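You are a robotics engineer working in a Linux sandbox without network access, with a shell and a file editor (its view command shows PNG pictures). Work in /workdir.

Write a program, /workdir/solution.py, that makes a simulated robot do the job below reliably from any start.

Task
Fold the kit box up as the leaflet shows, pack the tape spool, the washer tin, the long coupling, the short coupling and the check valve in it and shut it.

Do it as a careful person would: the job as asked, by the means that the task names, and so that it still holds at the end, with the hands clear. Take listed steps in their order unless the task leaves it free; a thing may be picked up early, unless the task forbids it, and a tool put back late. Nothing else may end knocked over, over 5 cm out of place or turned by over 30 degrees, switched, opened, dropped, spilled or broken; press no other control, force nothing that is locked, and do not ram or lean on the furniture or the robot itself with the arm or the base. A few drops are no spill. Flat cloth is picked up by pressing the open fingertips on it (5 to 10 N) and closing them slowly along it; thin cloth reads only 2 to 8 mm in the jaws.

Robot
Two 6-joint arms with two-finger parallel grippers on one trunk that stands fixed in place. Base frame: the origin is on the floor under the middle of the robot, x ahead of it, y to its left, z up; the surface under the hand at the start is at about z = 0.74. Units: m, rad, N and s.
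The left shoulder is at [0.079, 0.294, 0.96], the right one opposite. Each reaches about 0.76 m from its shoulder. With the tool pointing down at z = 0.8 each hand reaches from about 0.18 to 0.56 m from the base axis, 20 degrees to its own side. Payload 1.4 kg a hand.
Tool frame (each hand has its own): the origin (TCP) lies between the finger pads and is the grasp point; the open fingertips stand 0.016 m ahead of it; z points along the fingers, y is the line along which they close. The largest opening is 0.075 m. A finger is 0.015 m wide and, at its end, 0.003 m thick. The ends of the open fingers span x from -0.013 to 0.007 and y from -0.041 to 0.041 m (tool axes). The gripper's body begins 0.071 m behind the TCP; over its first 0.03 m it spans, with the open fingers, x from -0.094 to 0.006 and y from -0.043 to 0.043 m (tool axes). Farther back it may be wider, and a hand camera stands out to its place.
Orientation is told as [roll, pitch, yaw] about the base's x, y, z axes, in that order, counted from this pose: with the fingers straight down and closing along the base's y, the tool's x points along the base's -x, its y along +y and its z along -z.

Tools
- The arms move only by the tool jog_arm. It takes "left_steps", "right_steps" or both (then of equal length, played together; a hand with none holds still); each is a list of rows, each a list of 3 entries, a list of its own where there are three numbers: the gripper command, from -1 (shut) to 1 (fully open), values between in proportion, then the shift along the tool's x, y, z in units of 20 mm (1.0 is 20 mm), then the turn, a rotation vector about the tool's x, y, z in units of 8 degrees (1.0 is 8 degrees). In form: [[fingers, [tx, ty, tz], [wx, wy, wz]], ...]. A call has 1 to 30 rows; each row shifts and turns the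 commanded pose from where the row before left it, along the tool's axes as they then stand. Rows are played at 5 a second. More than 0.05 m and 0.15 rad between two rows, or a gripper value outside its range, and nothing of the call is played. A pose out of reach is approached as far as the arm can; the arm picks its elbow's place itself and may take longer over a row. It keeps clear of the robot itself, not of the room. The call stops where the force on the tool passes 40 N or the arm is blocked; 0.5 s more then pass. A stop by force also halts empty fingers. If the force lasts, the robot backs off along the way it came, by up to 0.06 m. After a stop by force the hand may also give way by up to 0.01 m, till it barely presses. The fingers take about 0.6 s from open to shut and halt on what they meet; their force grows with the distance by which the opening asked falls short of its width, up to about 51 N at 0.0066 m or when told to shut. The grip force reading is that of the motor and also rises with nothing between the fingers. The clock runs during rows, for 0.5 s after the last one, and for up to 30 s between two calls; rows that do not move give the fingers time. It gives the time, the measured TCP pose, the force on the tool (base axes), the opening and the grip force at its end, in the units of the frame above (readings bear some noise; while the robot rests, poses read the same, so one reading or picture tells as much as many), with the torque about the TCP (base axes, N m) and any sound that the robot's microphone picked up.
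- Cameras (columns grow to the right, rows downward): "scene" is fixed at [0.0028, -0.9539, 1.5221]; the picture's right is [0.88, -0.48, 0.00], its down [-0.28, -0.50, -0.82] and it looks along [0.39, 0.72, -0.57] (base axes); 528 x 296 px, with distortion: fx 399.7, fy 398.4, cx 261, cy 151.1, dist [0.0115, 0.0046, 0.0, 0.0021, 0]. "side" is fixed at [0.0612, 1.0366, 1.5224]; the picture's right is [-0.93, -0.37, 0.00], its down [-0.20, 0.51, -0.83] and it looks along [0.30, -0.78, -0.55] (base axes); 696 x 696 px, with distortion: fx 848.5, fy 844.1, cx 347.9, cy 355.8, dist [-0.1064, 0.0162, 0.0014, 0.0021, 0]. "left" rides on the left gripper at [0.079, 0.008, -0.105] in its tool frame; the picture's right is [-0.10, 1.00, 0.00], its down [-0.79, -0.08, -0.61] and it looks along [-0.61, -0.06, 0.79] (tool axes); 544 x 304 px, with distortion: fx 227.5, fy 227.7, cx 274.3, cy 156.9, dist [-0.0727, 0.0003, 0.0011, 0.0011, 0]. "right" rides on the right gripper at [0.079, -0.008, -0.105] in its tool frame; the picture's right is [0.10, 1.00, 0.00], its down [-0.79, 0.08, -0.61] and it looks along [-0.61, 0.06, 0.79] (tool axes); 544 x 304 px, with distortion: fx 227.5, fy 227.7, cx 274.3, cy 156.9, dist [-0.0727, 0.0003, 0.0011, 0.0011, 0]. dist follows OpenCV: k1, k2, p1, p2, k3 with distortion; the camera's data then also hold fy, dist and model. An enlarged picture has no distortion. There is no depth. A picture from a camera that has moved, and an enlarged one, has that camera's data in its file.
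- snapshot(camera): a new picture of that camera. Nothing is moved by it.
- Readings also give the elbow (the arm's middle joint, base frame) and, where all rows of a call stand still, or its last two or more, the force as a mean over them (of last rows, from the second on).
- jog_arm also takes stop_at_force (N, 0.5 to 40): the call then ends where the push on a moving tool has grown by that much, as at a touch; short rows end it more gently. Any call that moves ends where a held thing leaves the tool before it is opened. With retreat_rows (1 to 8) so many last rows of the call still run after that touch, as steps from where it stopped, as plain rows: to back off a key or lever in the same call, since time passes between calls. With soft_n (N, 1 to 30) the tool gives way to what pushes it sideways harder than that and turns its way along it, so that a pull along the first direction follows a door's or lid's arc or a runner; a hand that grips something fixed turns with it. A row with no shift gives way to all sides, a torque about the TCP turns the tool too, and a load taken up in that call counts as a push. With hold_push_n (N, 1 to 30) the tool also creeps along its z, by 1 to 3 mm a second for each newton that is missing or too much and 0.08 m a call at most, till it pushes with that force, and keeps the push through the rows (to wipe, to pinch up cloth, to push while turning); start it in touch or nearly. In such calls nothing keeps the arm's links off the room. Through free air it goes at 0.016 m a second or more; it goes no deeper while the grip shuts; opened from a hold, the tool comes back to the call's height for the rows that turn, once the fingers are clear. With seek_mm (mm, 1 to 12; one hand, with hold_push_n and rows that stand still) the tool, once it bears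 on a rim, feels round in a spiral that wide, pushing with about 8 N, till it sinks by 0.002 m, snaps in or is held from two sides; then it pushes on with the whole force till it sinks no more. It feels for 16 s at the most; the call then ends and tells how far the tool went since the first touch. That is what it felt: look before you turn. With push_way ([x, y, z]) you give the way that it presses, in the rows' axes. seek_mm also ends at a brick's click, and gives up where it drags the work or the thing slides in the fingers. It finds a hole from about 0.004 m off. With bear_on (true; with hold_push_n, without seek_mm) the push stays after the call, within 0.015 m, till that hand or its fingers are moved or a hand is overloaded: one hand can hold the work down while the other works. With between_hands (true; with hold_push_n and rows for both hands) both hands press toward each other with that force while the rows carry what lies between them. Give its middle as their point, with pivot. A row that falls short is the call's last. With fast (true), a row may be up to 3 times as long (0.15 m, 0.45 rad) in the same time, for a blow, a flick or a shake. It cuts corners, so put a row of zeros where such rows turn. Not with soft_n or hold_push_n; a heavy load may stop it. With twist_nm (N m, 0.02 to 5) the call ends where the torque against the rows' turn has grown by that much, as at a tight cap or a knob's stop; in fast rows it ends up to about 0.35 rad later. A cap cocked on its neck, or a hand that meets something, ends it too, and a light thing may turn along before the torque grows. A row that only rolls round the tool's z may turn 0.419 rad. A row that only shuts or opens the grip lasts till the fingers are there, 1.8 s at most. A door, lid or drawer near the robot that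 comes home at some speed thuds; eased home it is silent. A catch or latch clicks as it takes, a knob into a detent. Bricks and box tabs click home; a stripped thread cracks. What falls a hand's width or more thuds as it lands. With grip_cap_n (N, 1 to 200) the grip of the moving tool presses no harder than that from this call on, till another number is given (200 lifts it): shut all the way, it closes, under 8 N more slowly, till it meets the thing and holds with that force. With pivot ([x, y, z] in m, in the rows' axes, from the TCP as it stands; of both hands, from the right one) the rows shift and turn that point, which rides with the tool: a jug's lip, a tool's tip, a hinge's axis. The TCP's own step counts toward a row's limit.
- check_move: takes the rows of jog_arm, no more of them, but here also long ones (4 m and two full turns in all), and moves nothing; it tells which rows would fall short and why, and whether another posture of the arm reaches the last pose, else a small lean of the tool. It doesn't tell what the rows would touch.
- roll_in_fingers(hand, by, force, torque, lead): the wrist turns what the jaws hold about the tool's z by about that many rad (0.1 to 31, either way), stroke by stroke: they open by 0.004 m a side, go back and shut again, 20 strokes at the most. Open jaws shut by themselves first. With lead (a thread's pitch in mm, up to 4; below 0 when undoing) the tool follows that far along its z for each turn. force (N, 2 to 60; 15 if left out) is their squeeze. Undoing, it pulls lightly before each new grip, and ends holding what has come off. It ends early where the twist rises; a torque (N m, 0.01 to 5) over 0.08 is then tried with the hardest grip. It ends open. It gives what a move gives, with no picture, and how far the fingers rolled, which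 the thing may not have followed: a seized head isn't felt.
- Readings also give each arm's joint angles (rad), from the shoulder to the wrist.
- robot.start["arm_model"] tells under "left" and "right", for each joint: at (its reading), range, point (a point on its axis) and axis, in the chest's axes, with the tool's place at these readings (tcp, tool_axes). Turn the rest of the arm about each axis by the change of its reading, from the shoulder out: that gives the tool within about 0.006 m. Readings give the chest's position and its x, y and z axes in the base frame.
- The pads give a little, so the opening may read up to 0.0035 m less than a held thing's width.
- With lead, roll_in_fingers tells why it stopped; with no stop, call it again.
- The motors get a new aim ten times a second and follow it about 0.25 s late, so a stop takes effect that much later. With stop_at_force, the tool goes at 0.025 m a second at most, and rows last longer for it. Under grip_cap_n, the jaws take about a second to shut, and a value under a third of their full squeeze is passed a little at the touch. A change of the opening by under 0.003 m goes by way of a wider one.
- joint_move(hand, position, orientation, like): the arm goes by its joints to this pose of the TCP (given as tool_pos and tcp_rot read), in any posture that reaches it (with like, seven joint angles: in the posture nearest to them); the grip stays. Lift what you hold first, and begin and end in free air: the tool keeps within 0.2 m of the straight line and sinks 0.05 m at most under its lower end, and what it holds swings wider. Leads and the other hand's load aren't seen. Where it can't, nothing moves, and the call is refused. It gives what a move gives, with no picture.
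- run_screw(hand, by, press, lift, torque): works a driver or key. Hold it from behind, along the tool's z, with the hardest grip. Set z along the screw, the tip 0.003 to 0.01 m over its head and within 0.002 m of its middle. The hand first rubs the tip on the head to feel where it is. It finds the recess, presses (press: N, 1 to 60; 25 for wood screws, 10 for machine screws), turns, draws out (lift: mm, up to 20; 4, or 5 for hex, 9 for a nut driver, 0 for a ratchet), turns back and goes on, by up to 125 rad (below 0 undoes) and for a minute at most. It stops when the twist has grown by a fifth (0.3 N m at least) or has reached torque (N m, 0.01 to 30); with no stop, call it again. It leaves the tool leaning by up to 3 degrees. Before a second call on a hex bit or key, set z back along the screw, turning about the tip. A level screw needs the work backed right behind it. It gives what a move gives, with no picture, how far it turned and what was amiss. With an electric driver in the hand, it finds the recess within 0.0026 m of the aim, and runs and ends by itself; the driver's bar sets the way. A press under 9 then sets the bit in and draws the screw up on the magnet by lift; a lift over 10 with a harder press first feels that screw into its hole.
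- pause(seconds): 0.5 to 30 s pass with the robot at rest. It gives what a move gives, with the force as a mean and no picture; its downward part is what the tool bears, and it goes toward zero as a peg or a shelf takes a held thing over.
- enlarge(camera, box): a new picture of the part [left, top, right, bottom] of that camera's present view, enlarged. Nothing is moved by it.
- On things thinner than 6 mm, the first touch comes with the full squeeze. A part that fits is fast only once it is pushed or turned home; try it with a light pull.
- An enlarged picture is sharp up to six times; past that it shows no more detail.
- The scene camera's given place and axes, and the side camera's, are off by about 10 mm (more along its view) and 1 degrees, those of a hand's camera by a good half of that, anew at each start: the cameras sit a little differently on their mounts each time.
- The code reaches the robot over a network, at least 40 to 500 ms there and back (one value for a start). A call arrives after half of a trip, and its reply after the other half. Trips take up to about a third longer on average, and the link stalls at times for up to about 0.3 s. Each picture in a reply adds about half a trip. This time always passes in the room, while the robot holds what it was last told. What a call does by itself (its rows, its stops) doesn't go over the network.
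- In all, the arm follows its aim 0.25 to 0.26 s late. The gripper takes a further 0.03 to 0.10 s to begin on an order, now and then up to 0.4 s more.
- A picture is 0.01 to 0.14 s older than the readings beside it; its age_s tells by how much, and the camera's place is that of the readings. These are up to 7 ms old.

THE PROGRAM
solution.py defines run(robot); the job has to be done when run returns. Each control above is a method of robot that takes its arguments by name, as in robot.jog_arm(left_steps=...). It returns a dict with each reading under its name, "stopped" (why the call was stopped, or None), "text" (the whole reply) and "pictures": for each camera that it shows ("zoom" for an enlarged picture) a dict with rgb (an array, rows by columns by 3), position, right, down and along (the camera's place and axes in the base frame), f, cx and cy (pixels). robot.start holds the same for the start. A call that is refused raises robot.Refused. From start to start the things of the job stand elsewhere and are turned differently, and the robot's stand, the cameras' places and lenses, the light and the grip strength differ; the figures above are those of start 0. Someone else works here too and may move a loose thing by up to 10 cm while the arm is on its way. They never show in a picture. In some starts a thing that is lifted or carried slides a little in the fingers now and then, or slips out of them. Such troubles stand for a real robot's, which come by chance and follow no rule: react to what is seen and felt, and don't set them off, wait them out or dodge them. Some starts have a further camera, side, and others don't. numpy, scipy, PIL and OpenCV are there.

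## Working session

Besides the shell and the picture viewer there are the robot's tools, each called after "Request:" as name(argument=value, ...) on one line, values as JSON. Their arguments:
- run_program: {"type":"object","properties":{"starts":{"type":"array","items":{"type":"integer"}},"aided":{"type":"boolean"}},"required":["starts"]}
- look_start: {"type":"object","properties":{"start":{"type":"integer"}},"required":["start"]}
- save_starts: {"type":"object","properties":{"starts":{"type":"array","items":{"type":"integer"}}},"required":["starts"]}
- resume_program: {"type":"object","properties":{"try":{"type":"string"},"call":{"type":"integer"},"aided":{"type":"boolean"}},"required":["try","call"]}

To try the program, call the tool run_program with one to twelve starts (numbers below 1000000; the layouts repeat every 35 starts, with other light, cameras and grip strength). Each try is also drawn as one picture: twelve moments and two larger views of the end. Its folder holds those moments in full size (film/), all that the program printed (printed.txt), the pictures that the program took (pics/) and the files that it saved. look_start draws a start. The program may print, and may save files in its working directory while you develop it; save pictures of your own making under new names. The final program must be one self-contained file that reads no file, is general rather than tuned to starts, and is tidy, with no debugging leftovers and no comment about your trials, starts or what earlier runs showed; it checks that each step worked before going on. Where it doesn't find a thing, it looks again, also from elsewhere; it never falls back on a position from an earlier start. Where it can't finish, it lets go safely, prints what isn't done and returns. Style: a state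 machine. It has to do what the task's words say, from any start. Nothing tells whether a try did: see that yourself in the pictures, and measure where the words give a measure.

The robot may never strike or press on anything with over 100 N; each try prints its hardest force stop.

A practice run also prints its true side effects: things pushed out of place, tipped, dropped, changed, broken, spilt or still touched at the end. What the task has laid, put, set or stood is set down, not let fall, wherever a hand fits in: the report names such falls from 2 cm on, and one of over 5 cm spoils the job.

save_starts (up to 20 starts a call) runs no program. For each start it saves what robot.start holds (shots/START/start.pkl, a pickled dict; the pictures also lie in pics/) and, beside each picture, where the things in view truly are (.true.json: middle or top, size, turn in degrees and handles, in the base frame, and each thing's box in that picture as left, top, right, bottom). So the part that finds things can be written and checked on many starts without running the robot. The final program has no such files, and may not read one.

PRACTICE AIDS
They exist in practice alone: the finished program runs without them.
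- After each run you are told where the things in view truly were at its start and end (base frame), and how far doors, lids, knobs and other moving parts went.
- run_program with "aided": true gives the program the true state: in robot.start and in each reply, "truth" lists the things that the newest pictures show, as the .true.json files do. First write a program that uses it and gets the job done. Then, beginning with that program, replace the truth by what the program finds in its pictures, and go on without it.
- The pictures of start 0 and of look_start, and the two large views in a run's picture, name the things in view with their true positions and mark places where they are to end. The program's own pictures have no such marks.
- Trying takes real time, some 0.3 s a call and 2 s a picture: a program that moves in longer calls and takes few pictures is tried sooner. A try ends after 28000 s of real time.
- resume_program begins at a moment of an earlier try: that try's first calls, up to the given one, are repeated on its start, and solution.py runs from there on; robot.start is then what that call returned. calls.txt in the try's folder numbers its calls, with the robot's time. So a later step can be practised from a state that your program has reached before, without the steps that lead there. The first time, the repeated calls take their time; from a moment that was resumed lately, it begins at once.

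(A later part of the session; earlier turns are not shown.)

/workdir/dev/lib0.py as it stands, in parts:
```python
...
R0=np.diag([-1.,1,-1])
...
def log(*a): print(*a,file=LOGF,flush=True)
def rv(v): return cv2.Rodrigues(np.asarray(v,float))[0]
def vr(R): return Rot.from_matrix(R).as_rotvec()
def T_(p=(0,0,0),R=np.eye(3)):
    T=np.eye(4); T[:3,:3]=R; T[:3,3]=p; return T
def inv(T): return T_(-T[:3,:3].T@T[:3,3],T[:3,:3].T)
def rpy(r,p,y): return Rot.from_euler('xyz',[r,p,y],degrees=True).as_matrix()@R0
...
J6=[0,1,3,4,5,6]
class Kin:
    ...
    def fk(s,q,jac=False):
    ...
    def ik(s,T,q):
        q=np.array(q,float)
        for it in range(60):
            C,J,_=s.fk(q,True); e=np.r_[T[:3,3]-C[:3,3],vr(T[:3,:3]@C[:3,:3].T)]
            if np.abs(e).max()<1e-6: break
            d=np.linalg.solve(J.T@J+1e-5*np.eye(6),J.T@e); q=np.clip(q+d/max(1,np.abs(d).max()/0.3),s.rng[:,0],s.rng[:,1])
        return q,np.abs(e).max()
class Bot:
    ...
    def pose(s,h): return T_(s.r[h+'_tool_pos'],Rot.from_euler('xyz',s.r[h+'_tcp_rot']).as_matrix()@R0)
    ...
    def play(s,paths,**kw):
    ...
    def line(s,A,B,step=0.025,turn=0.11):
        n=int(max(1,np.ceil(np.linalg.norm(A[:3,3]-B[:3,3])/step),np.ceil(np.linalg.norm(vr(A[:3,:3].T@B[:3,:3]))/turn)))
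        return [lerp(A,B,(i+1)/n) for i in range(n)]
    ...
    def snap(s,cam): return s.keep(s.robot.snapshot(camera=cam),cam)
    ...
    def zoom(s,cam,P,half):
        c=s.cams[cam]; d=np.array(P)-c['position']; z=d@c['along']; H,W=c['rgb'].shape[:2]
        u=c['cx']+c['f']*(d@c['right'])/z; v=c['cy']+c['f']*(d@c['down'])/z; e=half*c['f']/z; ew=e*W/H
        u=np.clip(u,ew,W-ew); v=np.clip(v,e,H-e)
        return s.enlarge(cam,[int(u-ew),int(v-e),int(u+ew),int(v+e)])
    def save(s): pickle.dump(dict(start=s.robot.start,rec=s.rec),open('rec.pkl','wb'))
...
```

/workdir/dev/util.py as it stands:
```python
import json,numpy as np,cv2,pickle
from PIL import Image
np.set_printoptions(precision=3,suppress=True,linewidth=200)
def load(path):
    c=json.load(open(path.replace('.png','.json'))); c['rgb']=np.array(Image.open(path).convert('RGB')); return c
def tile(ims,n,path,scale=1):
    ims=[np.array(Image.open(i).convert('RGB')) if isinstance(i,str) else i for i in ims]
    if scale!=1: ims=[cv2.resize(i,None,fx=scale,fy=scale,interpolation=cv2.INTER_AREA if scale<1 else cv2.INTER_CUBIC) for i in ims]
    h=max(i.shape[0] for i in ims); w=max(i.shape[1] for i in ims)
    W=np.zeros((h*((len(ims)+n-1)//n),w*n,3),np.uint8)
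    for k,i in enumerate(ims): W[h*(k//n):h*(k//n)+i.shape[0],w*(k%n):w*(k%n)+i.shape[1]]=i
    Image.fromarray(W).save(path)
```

```bash
cd /workdir; d=$(ls -d runs/* | tail -1); cat $d/log.txt; ls $d/pics | grep zoom.png; python3 -c "
import sys,glob; sys.path.insert(0,'dev')
from util import *
f=sorted(glob.glob('$d/pics/*zoom.png'))
tile([f[i] for i in (0,4,8,1,5,6)],3,'/tmp/o.png',0.75)"
```

```text
[ 0.419  0.271  1.876 -0.028  0.716 -1.328]
[0.356 0.454 1.614 0.077 0.646 0.113]
[ 0.307  0.524  1.698 -0.01   0.607  1.63 ]
004_zoom.png
005_zoom.png
007_zoom.png
008_zoom.png
011_zoom.png
012_zoom.png
014_zoom.png
015_zoom.png
018_zoom.png
019_zoom.png
021_zoom.png
022_zoom.png
```

View /tmp/o.png

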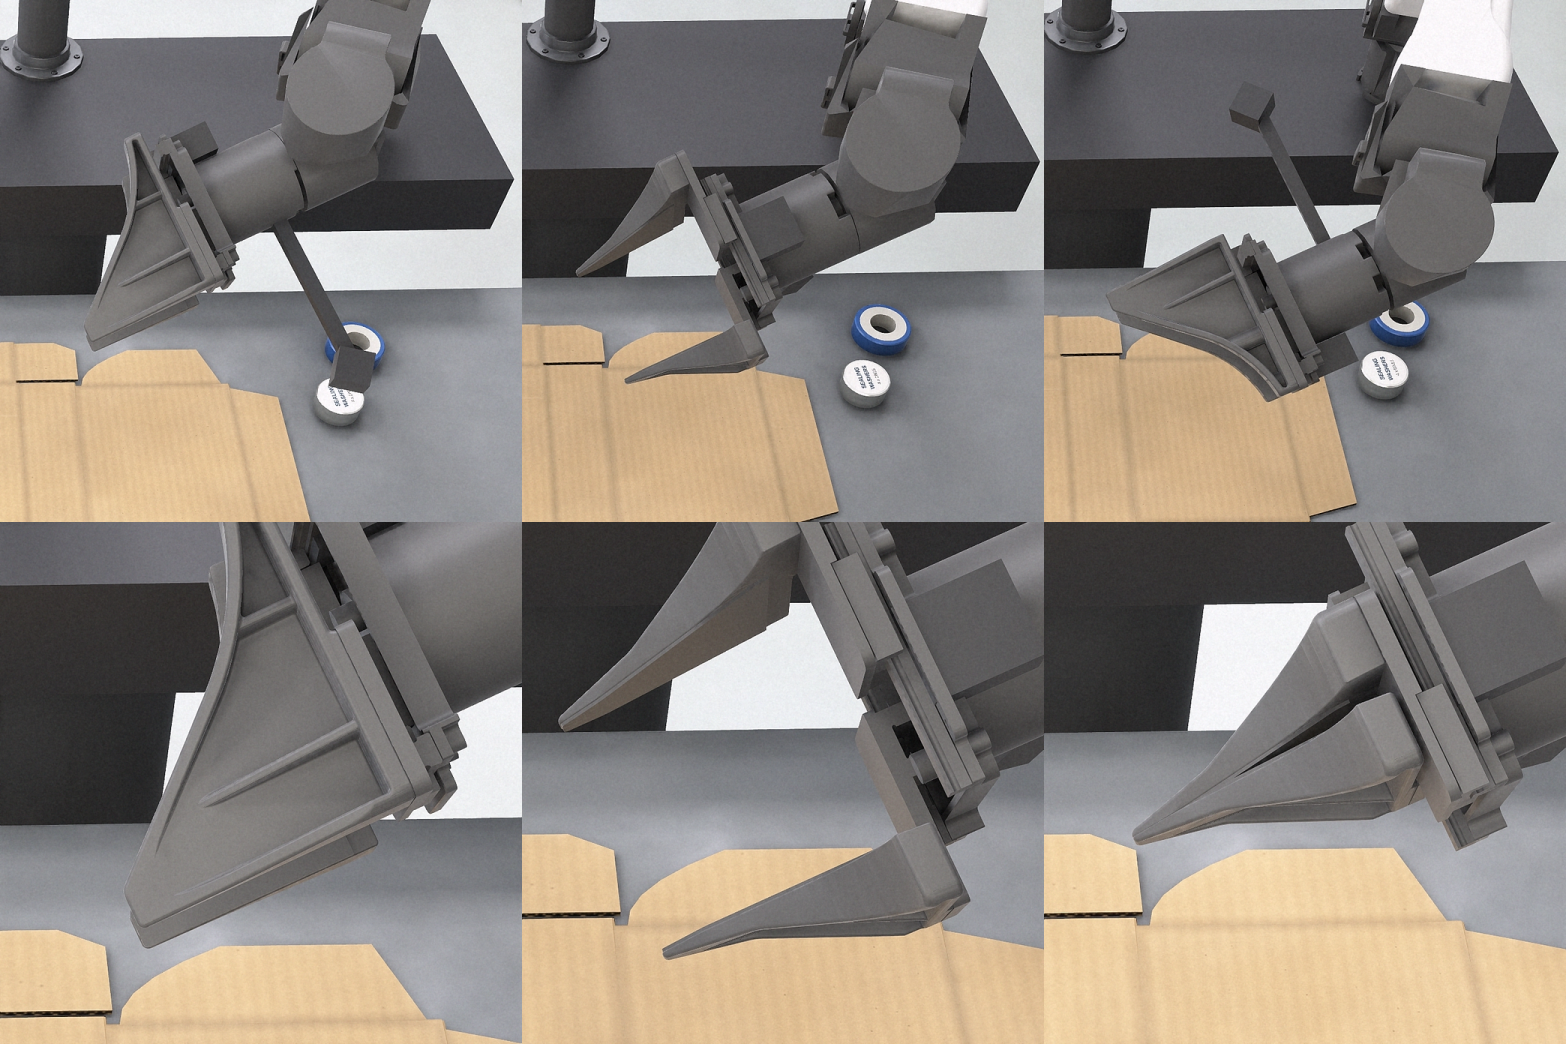

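```bash
cd /workdir && cat > dev/cal.py <<'EOF'
import os,sys; sys.path.insert(0,'/workdir/dev'); from util import *
os.chdir('/tmp'); exec(open('/workdir/dev/lib0.py').read()); os.chdir('/workdir')
from scipy.optimize import least_squares
from scipy.ndimage import map_coordinates
half=[(0,-182.5),(33,-182.5),(35,-185.7),(67,-185.7),(69,-182.5),(86.5,-182.5),(89.5,-128),(95.2,-128),(95.2,-132),(131,-132),(141,-112),(141,-73.7),(142.2,-73.7),(142.2,73.7),(141,73.7),(141,112),(131,132),(95.2,132),(96,136),(104.5,141.5),(113,151),(121.5,164),(130,181),(130,247),(88,264),(88,271.5),(82.5,271.5),(70.5,313.3),(0,313.3)]
OUT=np.array(half+[(-x,y) for x,y in half[-2:0:-1]])/1000
def samples(poly,step=0.005):
    P=[];N=[]
    for a,b in zip(poly,np.roll(poly,-1,0)):
        L=np.linalg.norm(b-a)
        if L<0.009: continue
        n=int(L/step)
        for t in (np.arange(n)+.5)/n: P.append(a+(b-a)*t); N.append((b-a)/L)
    return np.c_[P,np.full(len(P),.003)],np.c_[N,np.zeros(len(P))]
SP,ST=samples(OUT)
def camT(c): return T_(c['position'],Rot.from_matrix(np.array([c['right'],c['down'],c['along']]).T).as_matrix())
def proj(c,T,P):
    d=(P-T[:3,3])@T[:3,:3]; z=np.maximum(d[:,2],1e-3); x=d[:,0]/z; y=d[:,1]/z
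    if 'dist' in c:
        k1,k2,p1,p2,_=c['dist']; r=np.minimum(x*x+y*y,3.5); g=1+k1*r+k2*r*r
        x,y=x*g+2*p1*x*y+p2*(r+2*x*x),y*g+p1*(r+2*y*y)+2*p2*x*y
    return np.c_[c['cx']+c['f']*x,c['cy']+c.get('fy',c['f'])*y]
def fit(c,B):
    im=c['rgb'].astype('f'); card=cv2.GaussianBlur(im[...,0]-im[...,2],(0,0),0.8); lum=im.mean(2); H,W=card.shape
    T0=camT(c); P=SP@B[:3,:3].T+B[:3,3]; D=ST@B[:3,:3].T; x=np.zeros(6); mk=lambda x:T0@T_(x[:3],rv(x[3:]))
    lv=np.percentile(card,90)
    for w in (40,25,15,8,4,3):
        u=proj(c,mk(x),P); t=proj(c,mk(x),P+D*1e-3)-u; t/=np.linalg.norm(t,axis=1)[:,None]; n=np.c_[-t[:,1],t[:,0]]
        s=np.arange(-w-3,w+3.01,.25); Q=u[:,None]+n[:,None]*s[None,:,None]
        pr=map_coordinates(card,[Q[...,1],Q[...,0]],order=1,mode='nearest'); pl=map_coordinates(lum,[Q[...,1],Q[...,0]],order=1,mode='nearest')
        g=(pr[:,8:-16]-pr[:,16:-8])*(pr[:,24:]<lv*.3)*(pl[:,24:]>.5*pl[:,:-24]); k=g.argmax(1)
        ok=(g.max(1)>lv*.25)&(u[:,0]>3)&(u[:,0]<W-4)&(u[:,1]>3)&(u[:,1]<H-4)
        m=(u+n*s[12:-12][k][:,None])[ok]
        r=least_squares(lambda x:np.r_[((proj(c,mk(x),P[ok])-m)*n[ok]).sum(1),x[:3]/.02,x[3:]/.1],x,loss='cauchy',f_scale=w/6); x=r.x
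    return mk(x),ok.sum(),np.median(np.abs(r.fun[:-6])),np.sqrt(np.diag(np.linalg.inv(r.jac.T@r.jac)))
if __name__=='__main__':
    d=pickle.load(open('runs/006_start13/rec.pkl','rb')); B=T_([0.3983,-0.1157,0.74],rv([0,0,-0.0062]))
    out=[];ims=[]
    for e in d['rec']:
        if e['kind']=='move': last=e; continue
        h=e['cam']; c=e['pic']
        if h not in('left','right') or 'dist' not in c: continue
        T,n,m,sd=fit(c,B); r=last['r']
        tool=T_(r[h+'_tool_pos'],Rot.from_euler('xyz',r[h+'_tcp_rot']).as_matrix()@R0)
        M=inv(tool)@camT(c); true=T@inv(M)
        out.append(dict(h=h,q=np.array(r[h+'_joint angles'])[J6],tool=tool,cam=T,M=M,cmd=last['cmd'][h],F=np.r_[r[h+'_force'],r[h+'_ft_torque']],sd=sd))
        if len(out)%2: print(h[0],out[-1]['q'].round(2),n,round(m,2),'dp',((true-tool)[:3,3]*1000).round(1),'dR',np.degrees(vr(true[:3,:3]@tool[:3,:3].T)).round(1))
        im=c['rgb'].copy()
        for u in proj(c,T,SP@B[:3,:3].T+B[:3,3]): cv2.circle(im,tuple(np.round(u).astype(int)),1,(255,0,0),-1)
        ims.append(im)
    pickle.dump(out,open('/tmp/cal.pkl','wb')); tile(ims[::8],3,'/tmp/o.png')
EOF
python3 dev/cal.py
```

```text
l [0.87 0.64 1.42 1.1  1.7  0.51] 201 0.24 dp [ 7.3 -3.   0.4] dR [ 1.1 -2.5 -3.6]
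l [0.7  0.67 1.24 0.89 1.52 0.48] 156 0.24 dp [ 3.7 -0.3  0. ] dR [ 1.9 -3.  -3.4]
l [0.79 0.73 1.18 1.08 1.63 1.05] 156 0.24 dp [ 2.3  1.9 -0.4] dR [ 1.7 -2.5 -3.4]
l [0.52 0.45 1.87 0.34 1.32 0.38] 161 0.25 dp [ 6.3  2.7 -0.6] dR [ 2.5 -3.8 -2.3]
l [0.99 0.98 0.84 1.36 1.88 1.27] 189 0.25 dp [ 2.7 -0.8  0.9] dR [ 1.3 -1.9 -3.7]
l [1.14 0.94 0.83 1.18 1.89 0.05] 121 0.24 dp [ 7.3 -3.2  4.6] dR [ 1.7 -2.5 -3.2]
l [0.54 0.79 1.4  0.93 0.97 0.72] 176 0.25 dp [ 1.4  0.5 -9.2] dR [ 0.6 -4.6 -3.7]
l [0.53 0.54 1.71 0.69 1.07 0.14] 156 0.24 dp [ 5.6 -0.9 -6. ] dR [ 1.8 -4.3 -3.2]
l [0.76 0.78 1.28 0.56 1.21 0.7 ] 95 0.22 dp [ 8.8  1.2 -7.8] dR [ 2.1 -4.1 -2. ]
l [ 0.68  0.63  1.48  0.66  1.45 -0.76] 163 0.25 dp [ 5.7 -8.3  5.4] dR [ 2.1 -3.5 -2.9]
l [0.71 1.06 0.7  1.28 1.19 0.32] 128 0.25 dp [ 6.3 -0.7 -5.7] dR [ 0.8 -3.9 -3.9]
r [1.01 1.08 0.73 1.48 1.93 1.25] 220 0.25 dp [ 5.2 -5.  -1.4] dR [ 0.3  0.4 -4.5]
r [ 0.73  0.47  1.61  1.07  1.65 -0.52] 120 0.24 dp [-5.1 -8.5  4.1] dR [-0.5  2.7 -5.1]
r [0.71 0.62 1.48 0.96 1.71 0.16] 170 0.23 dp [-4.2 -4.5  0.7] dR [ 0.3  2.8 -4.7]
r [0.64 0.78 1.21 1.21 1.73 0.3 ] 167 0.24 dp [-2.   0.   1.3] dR [ 0.4  2.  -4.8]
r [0.55 0.7  1.45 1.03 1.72 0.26] 124 0.24 dp [-0.6  0.2  3.4] dR [ 0.5  1.8 -4.6]
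r [0.72 0.6  1.5  0.75 1.23 0.79] 168 0.25 dp [ 2.  -8.5  3.4] dR [-0.5  4.  -4.1]
r [ 0.85  0.62  1.57  0.96  1.44 -0.81] 128 0.25 dp [ -4.6 -16.4   6.7] dR [-2.3  3.6 -4.8]
r [0.38 0.71 1.43 1.   1.24 0.03] 150 0.24 dp [ 0.1 -1.9  7.2] dR [ 0.2  4.1 -4.2]
r [0.66 0.92 1.04 1.33 1.7  1.01] 132 0.25 dp [ 7.  -2.9  1.9] dR [ 0.1  0.9 -5.4]
r [0.35 0.18 2.16 0.57 1.07 0.5 ] 229 0.24 dp [ 0.4 -3.   8.6] dR [ 0.9  4.8 -3.9]
r [0.34 0.5  1.76 1.11 1.14 0.03] 201 0.24 dp [ 2.   0.4 11.2] dR [-0.7  4.  -4.6]
```

View /tmp/o.png

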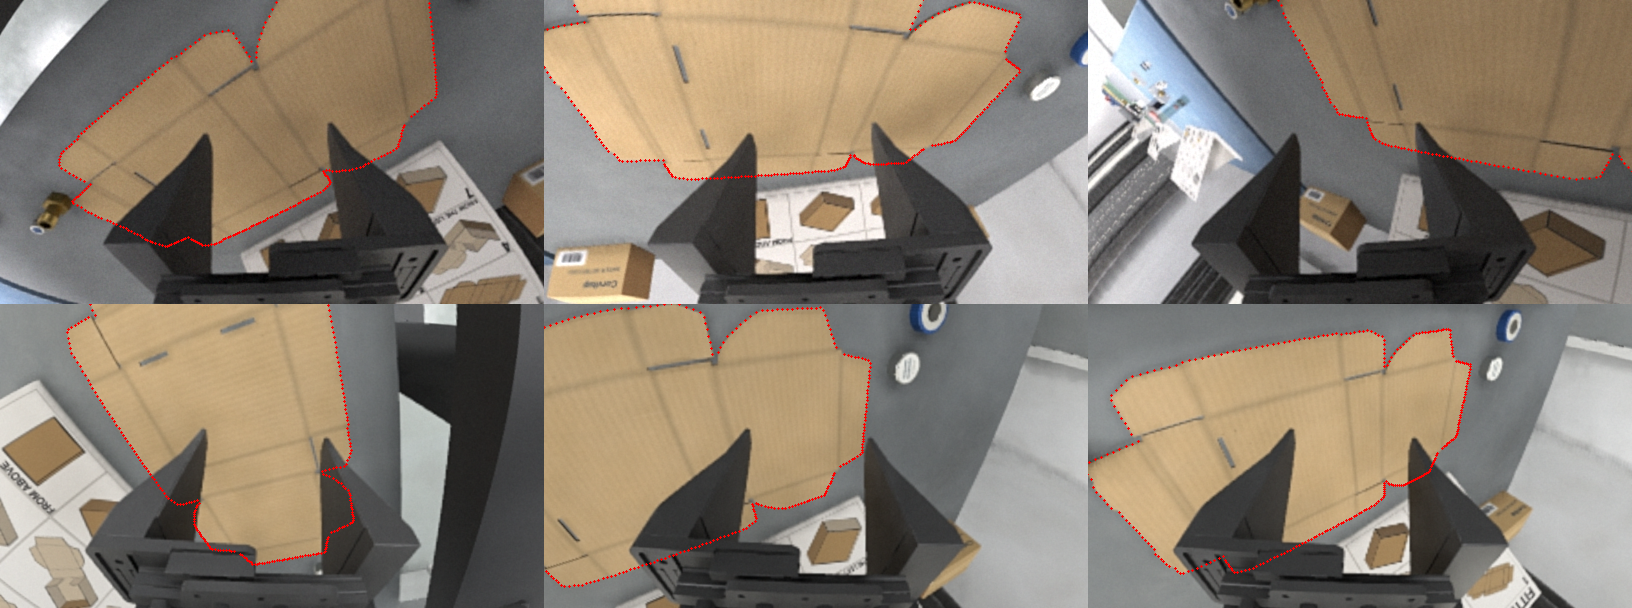

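```bash
cd /workdir && cat > /tmp/m.py <<'EOF'
import sys; sys.path.insert(0,'/workdir/dev')
from cal import *
np.set_printoptions(precision=3,suppress=True,linewidth=200)
d=pickle.load(open('runs/006_start13/rec.pkl','rb')); out=pickle.load(open('/tmp/cal.pkl','rb'))
def grav(k,q):
    T,J,P=k.fk(q,True); A=J[3:].T
    ms=[(1,1.4,(P[1]+P[2])/2),(2,1.0,(P[2]+P[3])/2),(3,0.45,(P[3]+P[4])/2),(4,0.4,P[5]),(5,0.7,(T@[-0.04,0,-0.095,1])[:3])]
    return np.array([sum(A[i]@np.cross(c-P[i],[0,0,-9.81*m]) for l,m,c in ms if l>=i) for i in range(6)])
for h in('left','right'):
    k=Kin(d['start'],h); O=[o for o in out if o['h']==h]
    print(h,'fk err',np.abs([(k.fk(o['q'])-o['tool'])[:3,3] for o in O]).max(0)*1000, 'M',O[0]['M'][:3,3]*1000,O[9]['M'][:3,3]*1000)
    for o in O: o['q']=k.ik(o['tool'],o['q'])[0]; o['g']=grav(k,o['q']); o['e']=k.ik(o['cmd'],o['q'])[0]-o['q']; o['tau']=k.fk(o['q'],True)[1].T@o['F']
    E=np.array([o['e'] for o in O]); TA=np.array([o['tau'] for o in O]); G=np.array([o['g'] for o in O])
    print('kp',[np.polyfit(E[:,i],TA[:,i],1).round(2) for i in range(6)])
    if h=='left':
        for a,o in zip(O,O[1:]): print((o['q']-a['q']).round(2),(o['e']*1000).round(0),o['g'].round(1))
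    for name,use in dict(off=[1,0,0,0],flex=[1,1,0,0],lash=[1,1,1,0],lashdir=[1,1,1,1]).items():
        def res(x):
            r=[]
            for o in O:
                q=o['q']+x[6:12]+use[1]*x[12:18]*o['g']+use[2]*x[18:24]*np.tanh(o['g']/0.05)+use[3]*x[24:30]*np.sign(o['e'])
                C=k.fk(q)@o['M']@T_(x[:3],rv(x[3:6])); A=C@inv(o['M']); Bm=o['cam']@inv(o['M'])
                r.append(np.r_[(A-Bm)[:3,3]*1000,vr(A[:3,:3]@Bm[:3,:3].T)*200])
            return np.r_[np.ravel(r),x[:3]/.005,x[3:6]/.01,x[6:]/.05]
        s=least_squares(res,np.zeros(30),loss='soft_l1'); print(name,np.sqrt((s.fun[:-30].reshape(-1,6)**2).mean(0)).round(2),(s.x*1000).round(1))
EOF
python3 /tmp/m.py
```

```text
left fk err [0.649 0.543 0.689] M [  80.107   11.507 -106.441] [  77.945   10.328 -105.514]
kp [array([-11.17,  -0.04]), array([24.9 ,  0.37]), array([-99.51,   0.22]), array([39.46,  0.28]), array([-1.57,  0.02]), array([-4.61, -0.02])]
[-0.12 -0.17  0.27 -0.52 -0.32  0.33] [ -8. -33.  19. -42. -32.  21.] [ 0.   9.3  5.5  0.7  0.1 -0. ]
[-0.06  0.2  -0.45  0.3   0.14 -0.35] [ -8.  21. -11.  32.  21. -25.] [ 0.  10.9  5.6  0.6  0.  -0. ]
[-0.05  0.04  0.07  0.22 -0.57 -0.43] [ -7.  24.  19.  24. -38. -28.] [ 0.  10.5  5.   0.1  0.4 -0. ]
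[ 0.14  0.02 -0.13 -0.02  0.68  1.  ] [  3.  32. -30.  16.  33.  32.] [ 0.  11.   5.4  0.3 -0.  -0. ]
[-0.29 -0.31  0.75 -0.74 -0.16 -0.22] [-11. -27.  15. -82. -44. -34.] [ 0.   8.6  5.1  0.8  0.1 -0. ]
[ 0.02  0.03 -0.06  0.   -0.15 -0.45] [  5.  23. -23.  29. -22. -34.] [ 0.   8.9  5.2  0.8  0.1 -0. ]
[ 0.4   0.29 -0.72  0.98  0.42  0.23] [  5.  30. -24.  58.  35.  23.] [ 0.  10.7  5.  -0.  -0.1  0. ]
[ 0.08  0.24 -0.3   0.04  0.14  0.67] [  7.  23. -18.  29.  25.  36.] [ 0.  12.1  5.1  0.  -0.2  0. ]
[ 0.05 -0.07  0.19 -0.3  -0.21 -0.97] [  7. -45.  22. -31. -25. -37.] [ 0.  12.   5.3  0.3 -0.1  0. ]
[ 0.1   0.03 -0.21  0.13  0.21 -0.25] [  2.  18.  -3.  25.  29. -29.] [ 0.  12.2  5.4  0.4 -0.2  0. ]
[-0.33 -0.31  0.67 -0.35 -0.26 -0.06] [ -2. -33.   6. -43. -35. -12.] [ 0.  10.2  5.2  0.3 -0.   0. ]
[-0.28  0.15 -0.09  0.1  -0.67  0.72] [ -7.  23. -14.  23. -33.  25.] [ 0.  10.8  4.8  0.1  0.4 -0. ]
[ 0.14  0.08 -0.27  0.45  0.46 -1.71] [  5.  22. -15.  31.  25. -35.] [ 0.  11.1  4.7 -0.3  0.1 -0. ]
[-0.15 -0.33  0.57 -0.7  -0.36  1.14] [ -8. -34.  17. -36. -28.  33.] [ 0.   9.3  5.   0.4  0.3 -0. ]
[ 0.23  0.49 -0.84  0.79  0.54  0.31] [  4.  29. -23.  52.  36.  21.] [ 0.  11.9  4.7 -0.3 -0.   0. ]
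[ 0.01 -0.25  0.41 -0.92 -0.4   0.25] [  9. -40.  26. -53. -28.  19.] [ 0.  11.7  5.7  0.8  0.2 -0. ]
[-0.09 -0.17  0.46 -0.18  0.22  0.  ] [-13. -37.   5. -28.  23.  -1.] [ 0.   9.9  5.   0.7  0.1 -0. ]
[ 0.    0.01 -0.25  0.28  0.02 -1.47] [ -2.  29. -23.  35.  16. -39.] [ 0.  10.4  5.5  0.6  0.1  0. ]
[ 0.42  0.32 -0.43  0.46  0.39  0.36] [ -4.  17. -12.  42.  38.  27.] [ 0.  11.9  5.1  0.1 -0.2  0. ]
[-0.4   0.11 -0.35  0.15 -0.64  0.73] [ -1.  16.   6.  16. -36.  26.] [ 0.  12.6  5.3  0.2  0.2 -0. ]
[-0.02 -0.04  0.08 -0.05  0.29 -0.39] [  0. -24. -14.  -5.  21. -17.] [ 0.  12.5  5.3  0.2  0.  -0. ]
off [3.8  6.14 2.23 2.67 1.56 3.37] [  4.    4.   -0.2   2.    1.    9.3  20.4   2.3   7.4 -30.5  41.9 -44.6   0.    0.    0.    0.    0.    0.    0.    0.    0.    0.    0.    0.    0.    0.    0.    0.    0.    0. ]
flex [3.77 6.15 2.21 2.65 1.44 3.38] [  4.2   2.7   1.5   2.   -1.3  10.5  20.7  -6.6 -31.  -27.1  42.6 -42.4  -0.    0.5   6.9   9.4  10.7  26.9   0.    0.    0.    0.    0.    0.    0.    0.    0.    0.    0.    0. ]
lash [3.76 6.14 2.18 2.73 1.38 3.29] [  4.1   2.4   1.7   0.3  -0.9   9.7  20.7  -2.9 -15.6 -23.9  42.5 -42.1   0.    0.5   6.4  10.7   9.2   0.9  -0.   -2.9 -15.6  -0.3   0.5  20.7   0.    0.    0.    0.    0.    0. ]
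lashdir [3.94 6.34 1.93 2.48 1.12 3.07] [  3.7   3.    0.7   2.7   1.3   4.6  21.4  -5.6  -8.6 -27.4  46.2 -47.4   0.    1.2   3.9   8.8 -21.5   0.5  -0.   -5.6  -8.6  -0.7   1.4  11.3  -2.   -2.8  -1.2  -1.2  -6.7  -0. ]
right fk err [0.637 0.51  0.722] M [  80.937   -4.964 -105.196] [  83.528   -6.652 -109.319]
kp [array([ 3.7 , -0.08]), array([17.35,  0.37]), array([-100.91,    0.33]), array([29.06,  0.26]), array([-2.7 ,  0.02]), array([-4.06,  0.  ])]
off [1.88 2.46 1.17 0.8  1.15 0.83] [  3.6   6.1  -5.3   2.5  13.5  14.2 -25.8  18.6  -8.   28.5  -9.8  55.7   0.    0.    0.    0.    0.    0.    0.    0.    0.    0.    0.    0.    0.    0.    0.    0.    0.    0. ]
flex [1.6  2.21 1.17 1.01 0.76 0.82] [  4.2   4.9  -4.8   1.7  10.7  16.5 -26.8  24.8 -17.6  33.7 -10.4  51.    0.   -0.5   0.5  22.1  -5.3  14.5   0.    0.    0.    0.    0.    0.    0.    0.    0.    0.    0.    0. ]
lash [1.6  2.21 1.15 1.02 0.8  0.72] [  4.3   4.8  -4.6   0.6  10.4  16.4 -27.   13.3  -8.9  35.8 -10.   50.8   0.   -0.6   0.3  23.2 -22.3   0.7  -0.   13.3  -8.9  -0.4   3.2  13.6   0.    0.    0.    0.    0.    0. ]
lashdir [1.15 1.61 1.01 0.95 0.78 0.52] [  3.7   5.2  -4.8   1.3  14.4  13.5 -26.9  10.9 -20.   34.9  -9.2  55.4  -0.   -0.1   5.1  13.9 -15.9   0.5   0.   10.9 -20.   -2.2   1.6   9.2  -3.2  -1.3   0.2  -5.1  -0.9  -1.3]
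```

```bash
cd /workdir && python3 - <<'EOF'
s=open('/tmp/m.py').read()
s=s.replace("    for o in O: o['q']=k.ik","""    r=d['start']; M=inv(T_(r[h+'_tool_pos'],Rot.from_euler('xyz',r[h+'_tcp_rot']).as_matrix()@R0))@camT(r['pictures'][h]); print(M[:3].round(4).tolist())
    for o in O: o['tool']=o['tool']@o['M']@inv(M); o['M']=M
    for o in O: o['q']=k.ik""").replace("    print('kp'","    #").replace("zip(O,O[1:])","zip(O[:14],O[1:])").replace("    print(h,'fk","    #")
exec(s)
EOF
```

```text
[[-0.0964, -0.787, -0.6094, 0.0791], [0.9953, -0.0749, -0.0607, 0.0084], [0.0021, -0.6124, 0.7906, -0.106]]
[-0.12 -0.16  0.26 -0.54 -0.34  0.34] [ -8. -35.  23. -34. -23.  12.] [ 0.   9.3  5.5  0.7  0.1 -0. ]
[-0.06  0.2  -0.45  0.33  0.15 -0.37] [ -8.  20.  -8.  19.  16. -17.] [ 0.  10.9  5.6  0.6  0.  -0. ]
[-0.05  0.03  0.08  0.21 -0.59 -0.43] [ -9.  27.  17.  21. -22. -18.] [ 0.  10.5  5.   0.1  0.4 -0. ]
[ 0.14  0.02 -0.14 -0.02  0.71  1.03] [  5.  28. -23.  12.  20.  13.] [ 0.  11.   5.4  0.3 -0.  -0. ]
[-0.29 -0.31  0.75 -0.78 -0.19 -0.26] [ -7. -29.  21. -43. -27. -18.] [ 0.   8.6  5.2  0.8  0.1 -0. ]
[ 0.02  0.03 -0.06  0.04 -0.14 -0.46] [  5.  23. -22.  28. -19. -17.] [ 0.   8.9  5.2  0.8  0.1 -0. ]
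[ 0.4   0.3  -0.73  1.01  0.44  0.25] [  4.  23. -18.  23.  19.  15.] [ 0.  10.7  5.  -0.1 -0.1  0. ]
[ 0.08  0.24 -0.3   0.02  0.13  0.69] [ 9. 19. -9. 17. 21. 13.] [ 0.  12.1  5.1 -0.  -0.2  0. ]
[ 0.05 -0.08  0.2  -0.32 -0.21 -1.02] [  8. -43.  21. -23. -21. -17.] [ 0.  12.   5.3  0.3 -0.1  0. ]
[ 0.1   0.03 -0.2   0.14  0.23 -0.24] [  2.  18.  -6.  17.  15. -15.] [ 0.  12.2  5.4  0.3 -0.2  0. ]
[-0.33 -0.31  0.66 -0.38 -0.28 -0.04] [ -1. -30.   4. -19. -22. -11.] [ 0.  10.2  5.2  0.4 -0.   0. ]
[-0.27  0.15 -0.09  0.13 -0.67  0.73] [ -7.  24. -14.  19. -19.   9.] [ 0.  10.8  4.8  0.1  0.4 -0. ]
[ 0.14  0.07 -0.26  0.44  0.48 -1.75] [  6.  30. -26.  32.  21. -14.] [ 0.  11.   4.7 -0.3  0.1 -0. ]
[-0.15 -0.32  0.56 -0.71 -0.37  1.18] [ -9. -34.  16. -21. -24.  12.] [ 0.   9.3  5.   0.4  0.3 -0. ]
off [3.75 6.07 2.22 2.67 1.52 3.41] [  3.2   4.   -0.2   2.4   5.    3.9  20.6   2.    7.8 -31.   42.1 -51.3   0.    0.    0.    0.    0.    0.    0.    0.    0.    0.    0.    0.    0.    0.    0.    0.    0.    0. ]
flex [3.74 6.08 2.19 2.64 1.4  3.4 ] [  3.1   2.7   1.6   2.5   4.2   3.4  20.9  -8.3 -34.5 -27.2  43.  -51.5   0.    0.6   7.6   9.4  10.1  32.2   0.    0.    0.    0.    0.    0.    0.    0.    0.    0.    0.    0. ]
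lash [3.73 6.07 2.16 2.72 1.33 3.3 ] [  3.1   2.3   1.7   0.9   3.9   3.2  20.9  -3.7 -17.3 -23.8  42.9 -50.2  -0.    0.7   7.   10.7  10.6   1.   -0.   -3.7 -17.3  -0.3   0.   21.8   0.    0.    0.    0.    0.    0. ]
lashdir [3.86 6.26 1.89 2.54 1.1  3.1 ] [  3.3   2.8   0.5   2.5   3.    2.4  21.   -5.2  -8.  -26.4  46.  -50.3   0.    1.2   3.3   8.5 -16.1   0.6  -0.   -5.2  -8.   -0.4   1.2  13.3  -2.5  -2.7  -1.3  -1.3  -5.6  -0.1]
[[0.0982, -0.7873, -0.6087, 0.0795], [0.9952, 0.0791, 0.0583, -0.0061], [0.0022, -0.6115, 0.7912, -0.1042]]
off [1.81 2.54 1.16 0.8  1.1  0.8 ] [  2.9   6.   -5.3   2.7  16.2   9.6 -26.   18.8  -8.4  28.7 -10.4  60.9   0.    0.    0.    0.    0.    0.    0.    0.    0.    0.    0.    0.    0.    0.    0.    0.    0.    0. ]
flex [1.5  2.27 1.15 0.97 0.74 0.8 ] [  3.1   4.8  -4.7   1.7  15.9   9.3 -26.9  25.  -21.5  34.  -10.7  59.8  -0.   -0.5   1.3  21.6  -4.8  14.9   0.    0.    0.    0.    0.    0.    0.    0.    0.    0.    0.    0. ]
lash [1.49 2.27 1.14 0.99 0.76 0.7 ] [  3.1   4.7  -4.6   0.6  15.5   9.2 -27.1  13.4 -11.2  36.  -10.5  59.7   0.   -0.6   1.1  20.5 -20.    0.6   0.   13.4 -11.2   0.3   2.9  12.8   0.    0.    0.    0.    0.    0. ]
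lashdir [1.05 1.84 0.93 0.93 0.8  0.58] [  3.3   4.8  -4.3   1.2  16.1   9.2 -27.6   9.3 -17.7  36.7 -10.4  59.3  -0.    0.1   3.8  11.9 -14.7   0.6  -0.    9.3 -17.7  -0.6   1.8  13.   -2.5  -1.2   1.2  -4.   -0.4  -1.2]
```

```bash
cd /workdir
cat > dev/lib1.py <<'EOF'
KP=np.array([80,80,80,10,10,10.])
DP=np.array([7,25,21,20,19,13])/1000; DN=np.array([7,31,18,21,21,16])/1000
CAL=dict(left=np.array([21,0,7,-27,43,-51])/1000,right=np.array([-27,19,-13,34,-10.5,60])/1000)
def grav(k,q):
    T,J,P=k.fk(q,True); A=J[3:].T
    ms=[(1,1.4,(P[1]+P[2])/2),(2,1.0,(P[2]+P[3])/2),(3,0.45,(P[3]+P[4])/2),(4,0.4,P[5]),(5,0.7,(T@[-0.04,0,-0.095,1])[:3])]
    return np.array([sum(A[i]@np.cross(c-P[i],[0,0,-9.81*m]) for l,m,c in ms if l>=i) for i in range(6)])
def ori(yaw,lean=0,tilt=0):
    """lean: body toward the camera side; tilt: +y finger lower"""
    return rpy(0,0,yaw)@rv([np.radians(tilt),0,0])@rv([0,-np.radians(lean),0])
class Bot2(Bot):
    def __init__(s,robot):
        super().__init__(robot); s.qc={h:s.qm(h) for h in s.kin}; s.qd=dict(s.qc); s.dirs={h:np.zeros(6) for h in s.kin}
        s.des={h:s.true(h) for h in s.kin}; s.tr={}
    def qm(s,h): return s.kin[h].ik(s.pose(h),s.q(h))[0]
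    def off(s,h,q): return CAL[h]+np.array([0,0,0,.012,0,0])*grav(s.kin[h],q)
    def true(s,h): q=s.qm(h); return s.kin[h].fk(q+s.off(h,q))
    def plan(s,h,way,step=0.02):
        k=s.kin[h]; out=[]; cur=s.cmd[h]; qd=s.qd[h]; first=True; F0=getattr(s,'F'+h,np.zeros(3))
        for w in way:
            T,F=w if isinstance(w,tuple) else (w,np.zeros(3))
            L=s.line(s.des[h],T,step,step*4)
            for i,P in enumerate(L):
                o=s.off(h,qd); q,e=k.ik(P,qd+o)
                if e>2e-3: log('UNREACHABLE',h,P[:3,3],e)
                q=q-o; d=np.where(np.abs(q-qd)>3e-4,np.sign(q-qd),s.dirs[h]); s.dirs[h]=d
                fr=np.where(d>0,DP,DN)*d; J=k.fk(q,True)[1][:3]; Fi=F0+(np.array(F)-F0)*(i+1)/len(L)
                for qc in ([qd+fr+J.T@F0/KP] if first else [])+[q+fr+J.T@Fi/KP]:
                    C=k.fk(qc); out+=s.line(cur,C,0.045,0.14); cur=C; s.qc[h]=qc
                first=False; qd=q
            s.des[h]=T; F0=np.array(F,float)
        s.qd[h]=qd; setattr(s,'F'+h,F0); return out+[cur]
    def mv(s,step=0.02,tag='',**ways):
        s.play({h:s.plan(h,w if isinstance(w,list) else [w],step) for h,w in ways.items()})
        for t in s.r.get('truth',[]): s.tr[t['name']]=t
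        for h in ways:
            s.rec[-1].setdefault('x',{})[h]=dict(qc=s.qc[h],qd=s.qd[h],qm=s.qm(h),dirs=s.dirs[h])
            log(len(s.rec),tag,h[0],'err',((s.true(h)-s.des[h])[:3,3]*1000).round(1),'dq',((s.qm(h)-s.qd[h])*1000).round(0),'F',s.r[h+'_force'],s.angles())
    def angles(s):
        tr=s.r.get('truth',[])
        return {t['name'][8:]:t['now'] for t in tr if abs(t.get('now',0))>=1},[(t['centre'],t['yaw'],t['tilt']) for t in tr if t['name']=='kit box']
def at(P,R,pt=(0,0,16)): return T_(np.array(P)-R@np.array(pt)/1000,R)
EOF
cat > dev/e2.py <<'EOF'
def run(robot):
    b=Bot2(robot); B=np.array([0.3983,-0.1157,0.74]); bx=lambda x,y,z:B+np.array([x,y,z])/1000
    pic=lambda:b.zoom('side',bx(0,0,30),0.2)
    try:
        RL=ori(-60,20); tipL=(5,0,16); b.grip['left']=-1
        RF=ori(90,10,25); tip=(5,37.5,16)
        b.mv(left=at(bx(0,150,50),RL,tipL),right=at(bx(-155,-20,50),RF,tip))
        b.mv(left=at(bx(0,150,15),RL,tipL),right=at(bx(-155,-20,15),RF,tip),step=.01)
        b.mv(left=[at(bx(0,150,2),RL,tipL),(at(bx(0,150,0),RL,tipL),(0,0,-10))],right=(at(bx(-155,-20,-1),RF,tip),(0,0,-1.5)),step=.004,tag='down'); pic()
        b.mv(right=(at(bx(-141,-20,-1),RF,tip),(3,0,-1)),step=.003,tag='in'); b.snap('right'); pic()
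        def arc(a,r): a=np.radians(a); return at(bx(-91.5-r*np.cos(a),-20,r*np.sin(a)),RF,tip)
        for a in (8,16,25): b.mv(right=(arc(a,50),(3,0,0)),step=.003,tag=f'lift{a}')
        b.snap('right'); pic()
        b.mv(right=arc(30,42),step=.004,tag='30'); 
        for top in (60,90,110,130,150):
            b.mv(right=[arc(a,38) for a in range(30,top+1,10)],step=.007,tag=f'fold{top}')
            if top in(90,150): b.snap('right'); pic()
            b.mv(right=[arc(a,40) for a in range(top,29,-15)],step=.012,tag=f'back{top}')
        pic()
        for t in (2,10,20): b.r=robot.pause(seconds=t); log(b.angles())
    finally: b.save()
EOF
cat dev/lib0.py dev/lib1.py dev/e2.py > solution.py
cat > dev/last.sh <<'EOF'
#!/bin/bash
# usage: last.sh [cols] [scale] [index list]
cd /workdir; d=$(ls -d runs/* | tail -1); cut -c1-${W:-230} $d/log.txt | tail -${N:-60}; tail -8 $d/printed.txt
python3 -c "
import sys,glob; sys.path.insert(0,'dev')
from util import *
f=[x for x in sorted(glob.glob('$d/pics/*.png')) if '/000_' not in x]
sel='$3'
if sel: f=eval('f[%s]'%sel) if ':' in sel else [f[int(i)] for i in sel.split(',')]
print([x.split('/')[-1][:-4] for x in f])
ims=[np.array(Image.open(i).convert('RGB')) for i in f]
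ims=[i[90:-90] if i.shape[0]>600 else i for i in ims]
tile(ims,${1:-3},'/tmp/o.png',${2:-0.7})"
EOF
chmod +x dev/last.sh
```

```text
(no output)
```

Request:
run_program(starts=[13], aided=true)

```text
start 13: the program ran to its end; ended at 91 s after 31 calls; force stops 0; side effects: kit box lid is still touched; picture: runs/007_start13/film.png
truly, at the start (base frame, m): kit box middle [0.398, -0.116, 0.741], turned 0.0 degrees; tape spool middle [0.275, 0.282, 0.748], turned 92.0 degrees; kit box inside top [0.398, -0.114, 0.743], turned 0.0 degrees; washer tin middle [0.341, 0.249, 0.75], turned -176.0 degrees; long coupling middle [0.299, -0.309, 0.761], turned 121.0 degrees; short coupling middle [0.243, -0.447, 0.754], turned 141.0 degrees; check valve middle [0.304, -0.366, 0.752], turned -172.0 degrees; kit box left front ear middle [0.28, -0.217, 0.741], turned to 0.0 degrees (shut 90.0, open 0.0); kit box inner wall middle [0.397, -0.275, 0.741], turned to 0.0 degrees (shut 90.0, open 0.0); kit box wall top middle [0.397, -0.247, 0.741], turned to 0.0 degrees (shut 90.0, open 0.0); kit box front wall middle [0.397, -0.218, 0.741], turned to 0.0 degrees (shut 90.0, open 0.0); kit box left side middle [0.281, -0.115, 0.741], turned to -0.0 degrees (shut 90.0, open 0.0); kit box right front ear middle [0.515, -0.219, 0.741], turned to -0.0 degrees (shut 90.0, open 0.0); kit box lid flap middle [0.4, 0.176, 0.741], turned to 0.0 degrees (shut 90.0, open 0.0); kit box right side middle [0.515, -0.116, 0.742], turned to -0.0 degrees (shut 90.0, open 0.0); kit box left back ear middle [0.282, -0.013, 0.741], turned to 0.0 degrees (shut 90.0, open 0.0)
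truly, at the end (base frame, m): kit box middle [0.398, -0.116, 0.742], turned 0.0 degrees; tape spool middle [0.275, 0.282, 0.748], turned 92.0 degrees; kit box inside top [0.398, -0.114, 0.743], turned 0.0 degrees; washer tin middle [0.341, 0.249, 0.75], turned -176.0 degrees; long coupling middle [0.299, -0.309, 0.761], turned 121.0 degrees; short coupling middle [0.243, -0.447, 0.754], turned 141.0 degrees; check valve middle [0.304, -0.366, 0.752], turned -172.0 degrees; kit box lid middle [0.399, 0.084, 0.741], turned to 0.1 degrees (shut 90.0, open 0.0); kit box back wall middle [0.399, -0.013, 0.741], turned to -0.1 degrees (shut 90.0, open 0.0); kit box left side middle [0.281, -0.115, 0.741], turned to 0.0 degrees (shut 90.0, open 0.0); kit box left front ear middle [0.281, -0.218, 0.741], turned to 0.0 degrees (shut 90.0, open 0.0); kit box left lid wing middle [0.293, 0.087, 0.742], turned to 0.2 degrees (shut 90.0, open 0.0); kit box right lid wing middle [0.506, 0.086, 0.742], turned to 0.2 degrees (shut 90.0, open 0.0); kit box left back ear middle [0.282, -0.013, 0.741], turned to 0.0 degrees (shut 90.0, open 0.0); kit box right back ear middle [0.516, -0.015, 0.742], turned to -0.0 degrees (shut 90.0, open 0.0); kit box front wall middle [0.398, -0.218, 0.742], turned to -0.0 degrees (shut 90.0, open 0.0)
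truly, parts that move: kit box left front ear turns from 90 (shut) to 0 (open) degrees: 0 at the start, 0 to 0 on the way, 0 at the end; kit box inner wall turns from 90 (shut) to 0 (open) degrees: 0 at the start, 0 to 0 on the way, 0 at the end; kit box wall top turns from 90 (shut) to 0 (open) degrees: 0 at the start, 0 to 0 on the way, -0 at the end; kit box front wall turns from 90 (shut) to 0 (open) degrees: 0 at the start, 0 to 0 on the way, -0 at the end; kit box left side turns from 90 (shut) to 0 (open) degrees: -0 at the start, -0 to -0 on the way, 0 at the end; kit box right front ear turns from 90 (shut) to 0 (open) degrees: -0 at the start, -0 to -0 on the way, -0 at the end; kit box lid flap turns from 90 (shut) to 0 (open) degrees: 0 at the start, 0 to 0 on the way, 0 at the end; kit box right side turns from 90 (shut) to 0 (open) degrees: -0 at the start, -0 to -0 on the way, -0 at the end
```

```bash
/workdir/dev/last.sh 3 0.7 1:
```

```text
1  l err [-2.   1.4  0.7] dq [-2. -6.  6.  5. -7. -7.] F [-4.7, 2.8, 1.6] ({}, [([0.398, -0.116, 0.741], 0.0, 0)])
1  r err [-3.2 -4.4 -4.3] dq [ 1. 10.  8.  4.  3.  4.] F [0.9, 0.3, 3.8] ({}, [([0.398, -0.116, 0.741], 0.0, 0)])
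2  l err [-4.6  2.5 -1.6] dq [-0. -5. 14.  3. -7. -8.] F [0.2, 0.7, 2.7] ({}, [([0.398, -0.116, 0.741], 0.0, 0)])
2  r err [-4.6 -4.4 -2.5] dq [ 7.  2.  9. 12.  6.  1.] F [0.7, -0.1, 4.1] ({}, [([0.398, -0.116, 0.741], 0.0, 0)])
3 down l err [-4.9  3.2 -0.4] dq [  1.  -6.  11.  13.  -3. -10.] F [0.0, 0.7, 15.6] ({}, [([0.398, -0.116, 0.741], 0.0, 0)])
3 down r err [-6.7 -8.1  1.5] dq [  6. -24.  10.  50.   6.  -1.] F [-4.4, -1.3, 20.1] ({}, [([0.398, -0.116, 0.741], 0.0, 0)])
5 in r err [-16.6  -9.5   0.1] dq [ 16. -30.  -1. 111. -12.  16.] F [-14.6, -3.7, 24.7] ({}, [([0.398, -0.116, 0.741], 0.0, 0)])
8 lift8 r err [6.5 7.7 5.9] dq [ -4. -10. -18.  -1. -10. -13.] F [-0.5, 1.5, -3.6] ({}, [([0.398, -0.116, 0.742], 0.0, 0)])
9 lift16 r err [10.  10.5  7.7] dq [ -6. -12. -10. -36.  -8. -12.] F [0.0, 0.1, -4.2] ({}, [([0.398, -0.116, 0.742], 0.0, 0)])
10 lift25 r err [11.9 10.9  7.9] dq [ -8.  -8. -11. -47.  -5. -12.] F [-1.1, 1.9, -4.4] ({}, [([0.398, -0.116, 0.742], 0.0, 0)])
13 30 r err [5.5 6.1 0.5] dq [ -3.   8.   1. -46.  -6.  -4.] F [-3.1, -3.1, 2.3] ({}, [([0.398, -0.116, 0.742], 0.0, 0)])
14 fold60 r err [1.1 0.9 0.8] dq [-3. -3. -0. -4. -5. -1.] F [-0.7, 0.7, -4.1] ({}, [([0.398, -0.116, 0.742], 0.0, 0)])
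15 back60 r err [-5.4 -5.5 -3.1] dq [ 0. -1. 12. 13. -0.  3.] F [0.4, 0.5, 3.2] ({}, [([0.398, -0.116, 0.742], 0.0, 0)])
16 fold90 r err [-0.9 -0.7 -0.8] dq [-1.  1. -1.  6. -4. -3.] F [-4.1, -2.3, 0.8] ({}, [([0.398, -0.116, 0.742], 0.0, 0)])
19 back90 r err [-4.2 -4.6 -4.6] dq [-0.  9. 10.  2.  0.  0.] F [0.9, -1.4, 2.8] ({}, [([0.398, -0.116, 0.742], 0.0, 0)])
20 fold110 r err [ 1.   1.3 -0.7] dq [ 0.  6. -4. -4. -2. -3.] F [-3.1, -1.7, 2.1] ({}, [([0.398, -0.116, 0.742], 0.0, 0)])
21 back110 r err [-3.  -5.1 -5. ] dq [-8. 11.  8.  2. -8. -8.] F [0.8, -1.1, 3.5] ({}, [([0.398, -0.116, 0.742], 0.0, 0)])
22 fold130 r err [-1.6 -0.5 -2.5] dq [2. 7. 0. 2. 0. 2.] F [-4.4, -2.4, 2.5] ({}, [([0.398, -0.116, 0.742], 0.0, 0)])
23 back130 r err [-5.2 -2.7 -3.8] dq [6. 6. 8. 7. 0. 5.] F [1.0, -1.0, 2.5] ({}, [([0.398, -0.116, 0.742], 0.0, 0)])
24 fold150 r err [-2.  -1.4 -2.3] dq [-3.  3.  5.  0. -7. -8.] F [-3.8, -1.8, 2.3] ({}, [([0.398, -0.116, 0.742], 0.0, 0)])
27 back150 r err [-3.6 -5.3 -4.4] dq [-4.  9.  7.  7. -1. -3.] F [0.1, -1.5, 2.9] ({}, [([0.398, -0.116, 0.742], 0.0, 0)])
({}, [([0.398, -0.116, 0.742], 0.0, 0)])
({}, [([0.398, -0.116, 0.742], 0.0, 0)])
({}, [([0.398, -0.116, 0.742], 0.0, 0)])
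['008_right', '009_zoom', '014_right', '015_zoom', '022_right', '023_zoom', '033_right', '034_zoom', '037_zoom']
```

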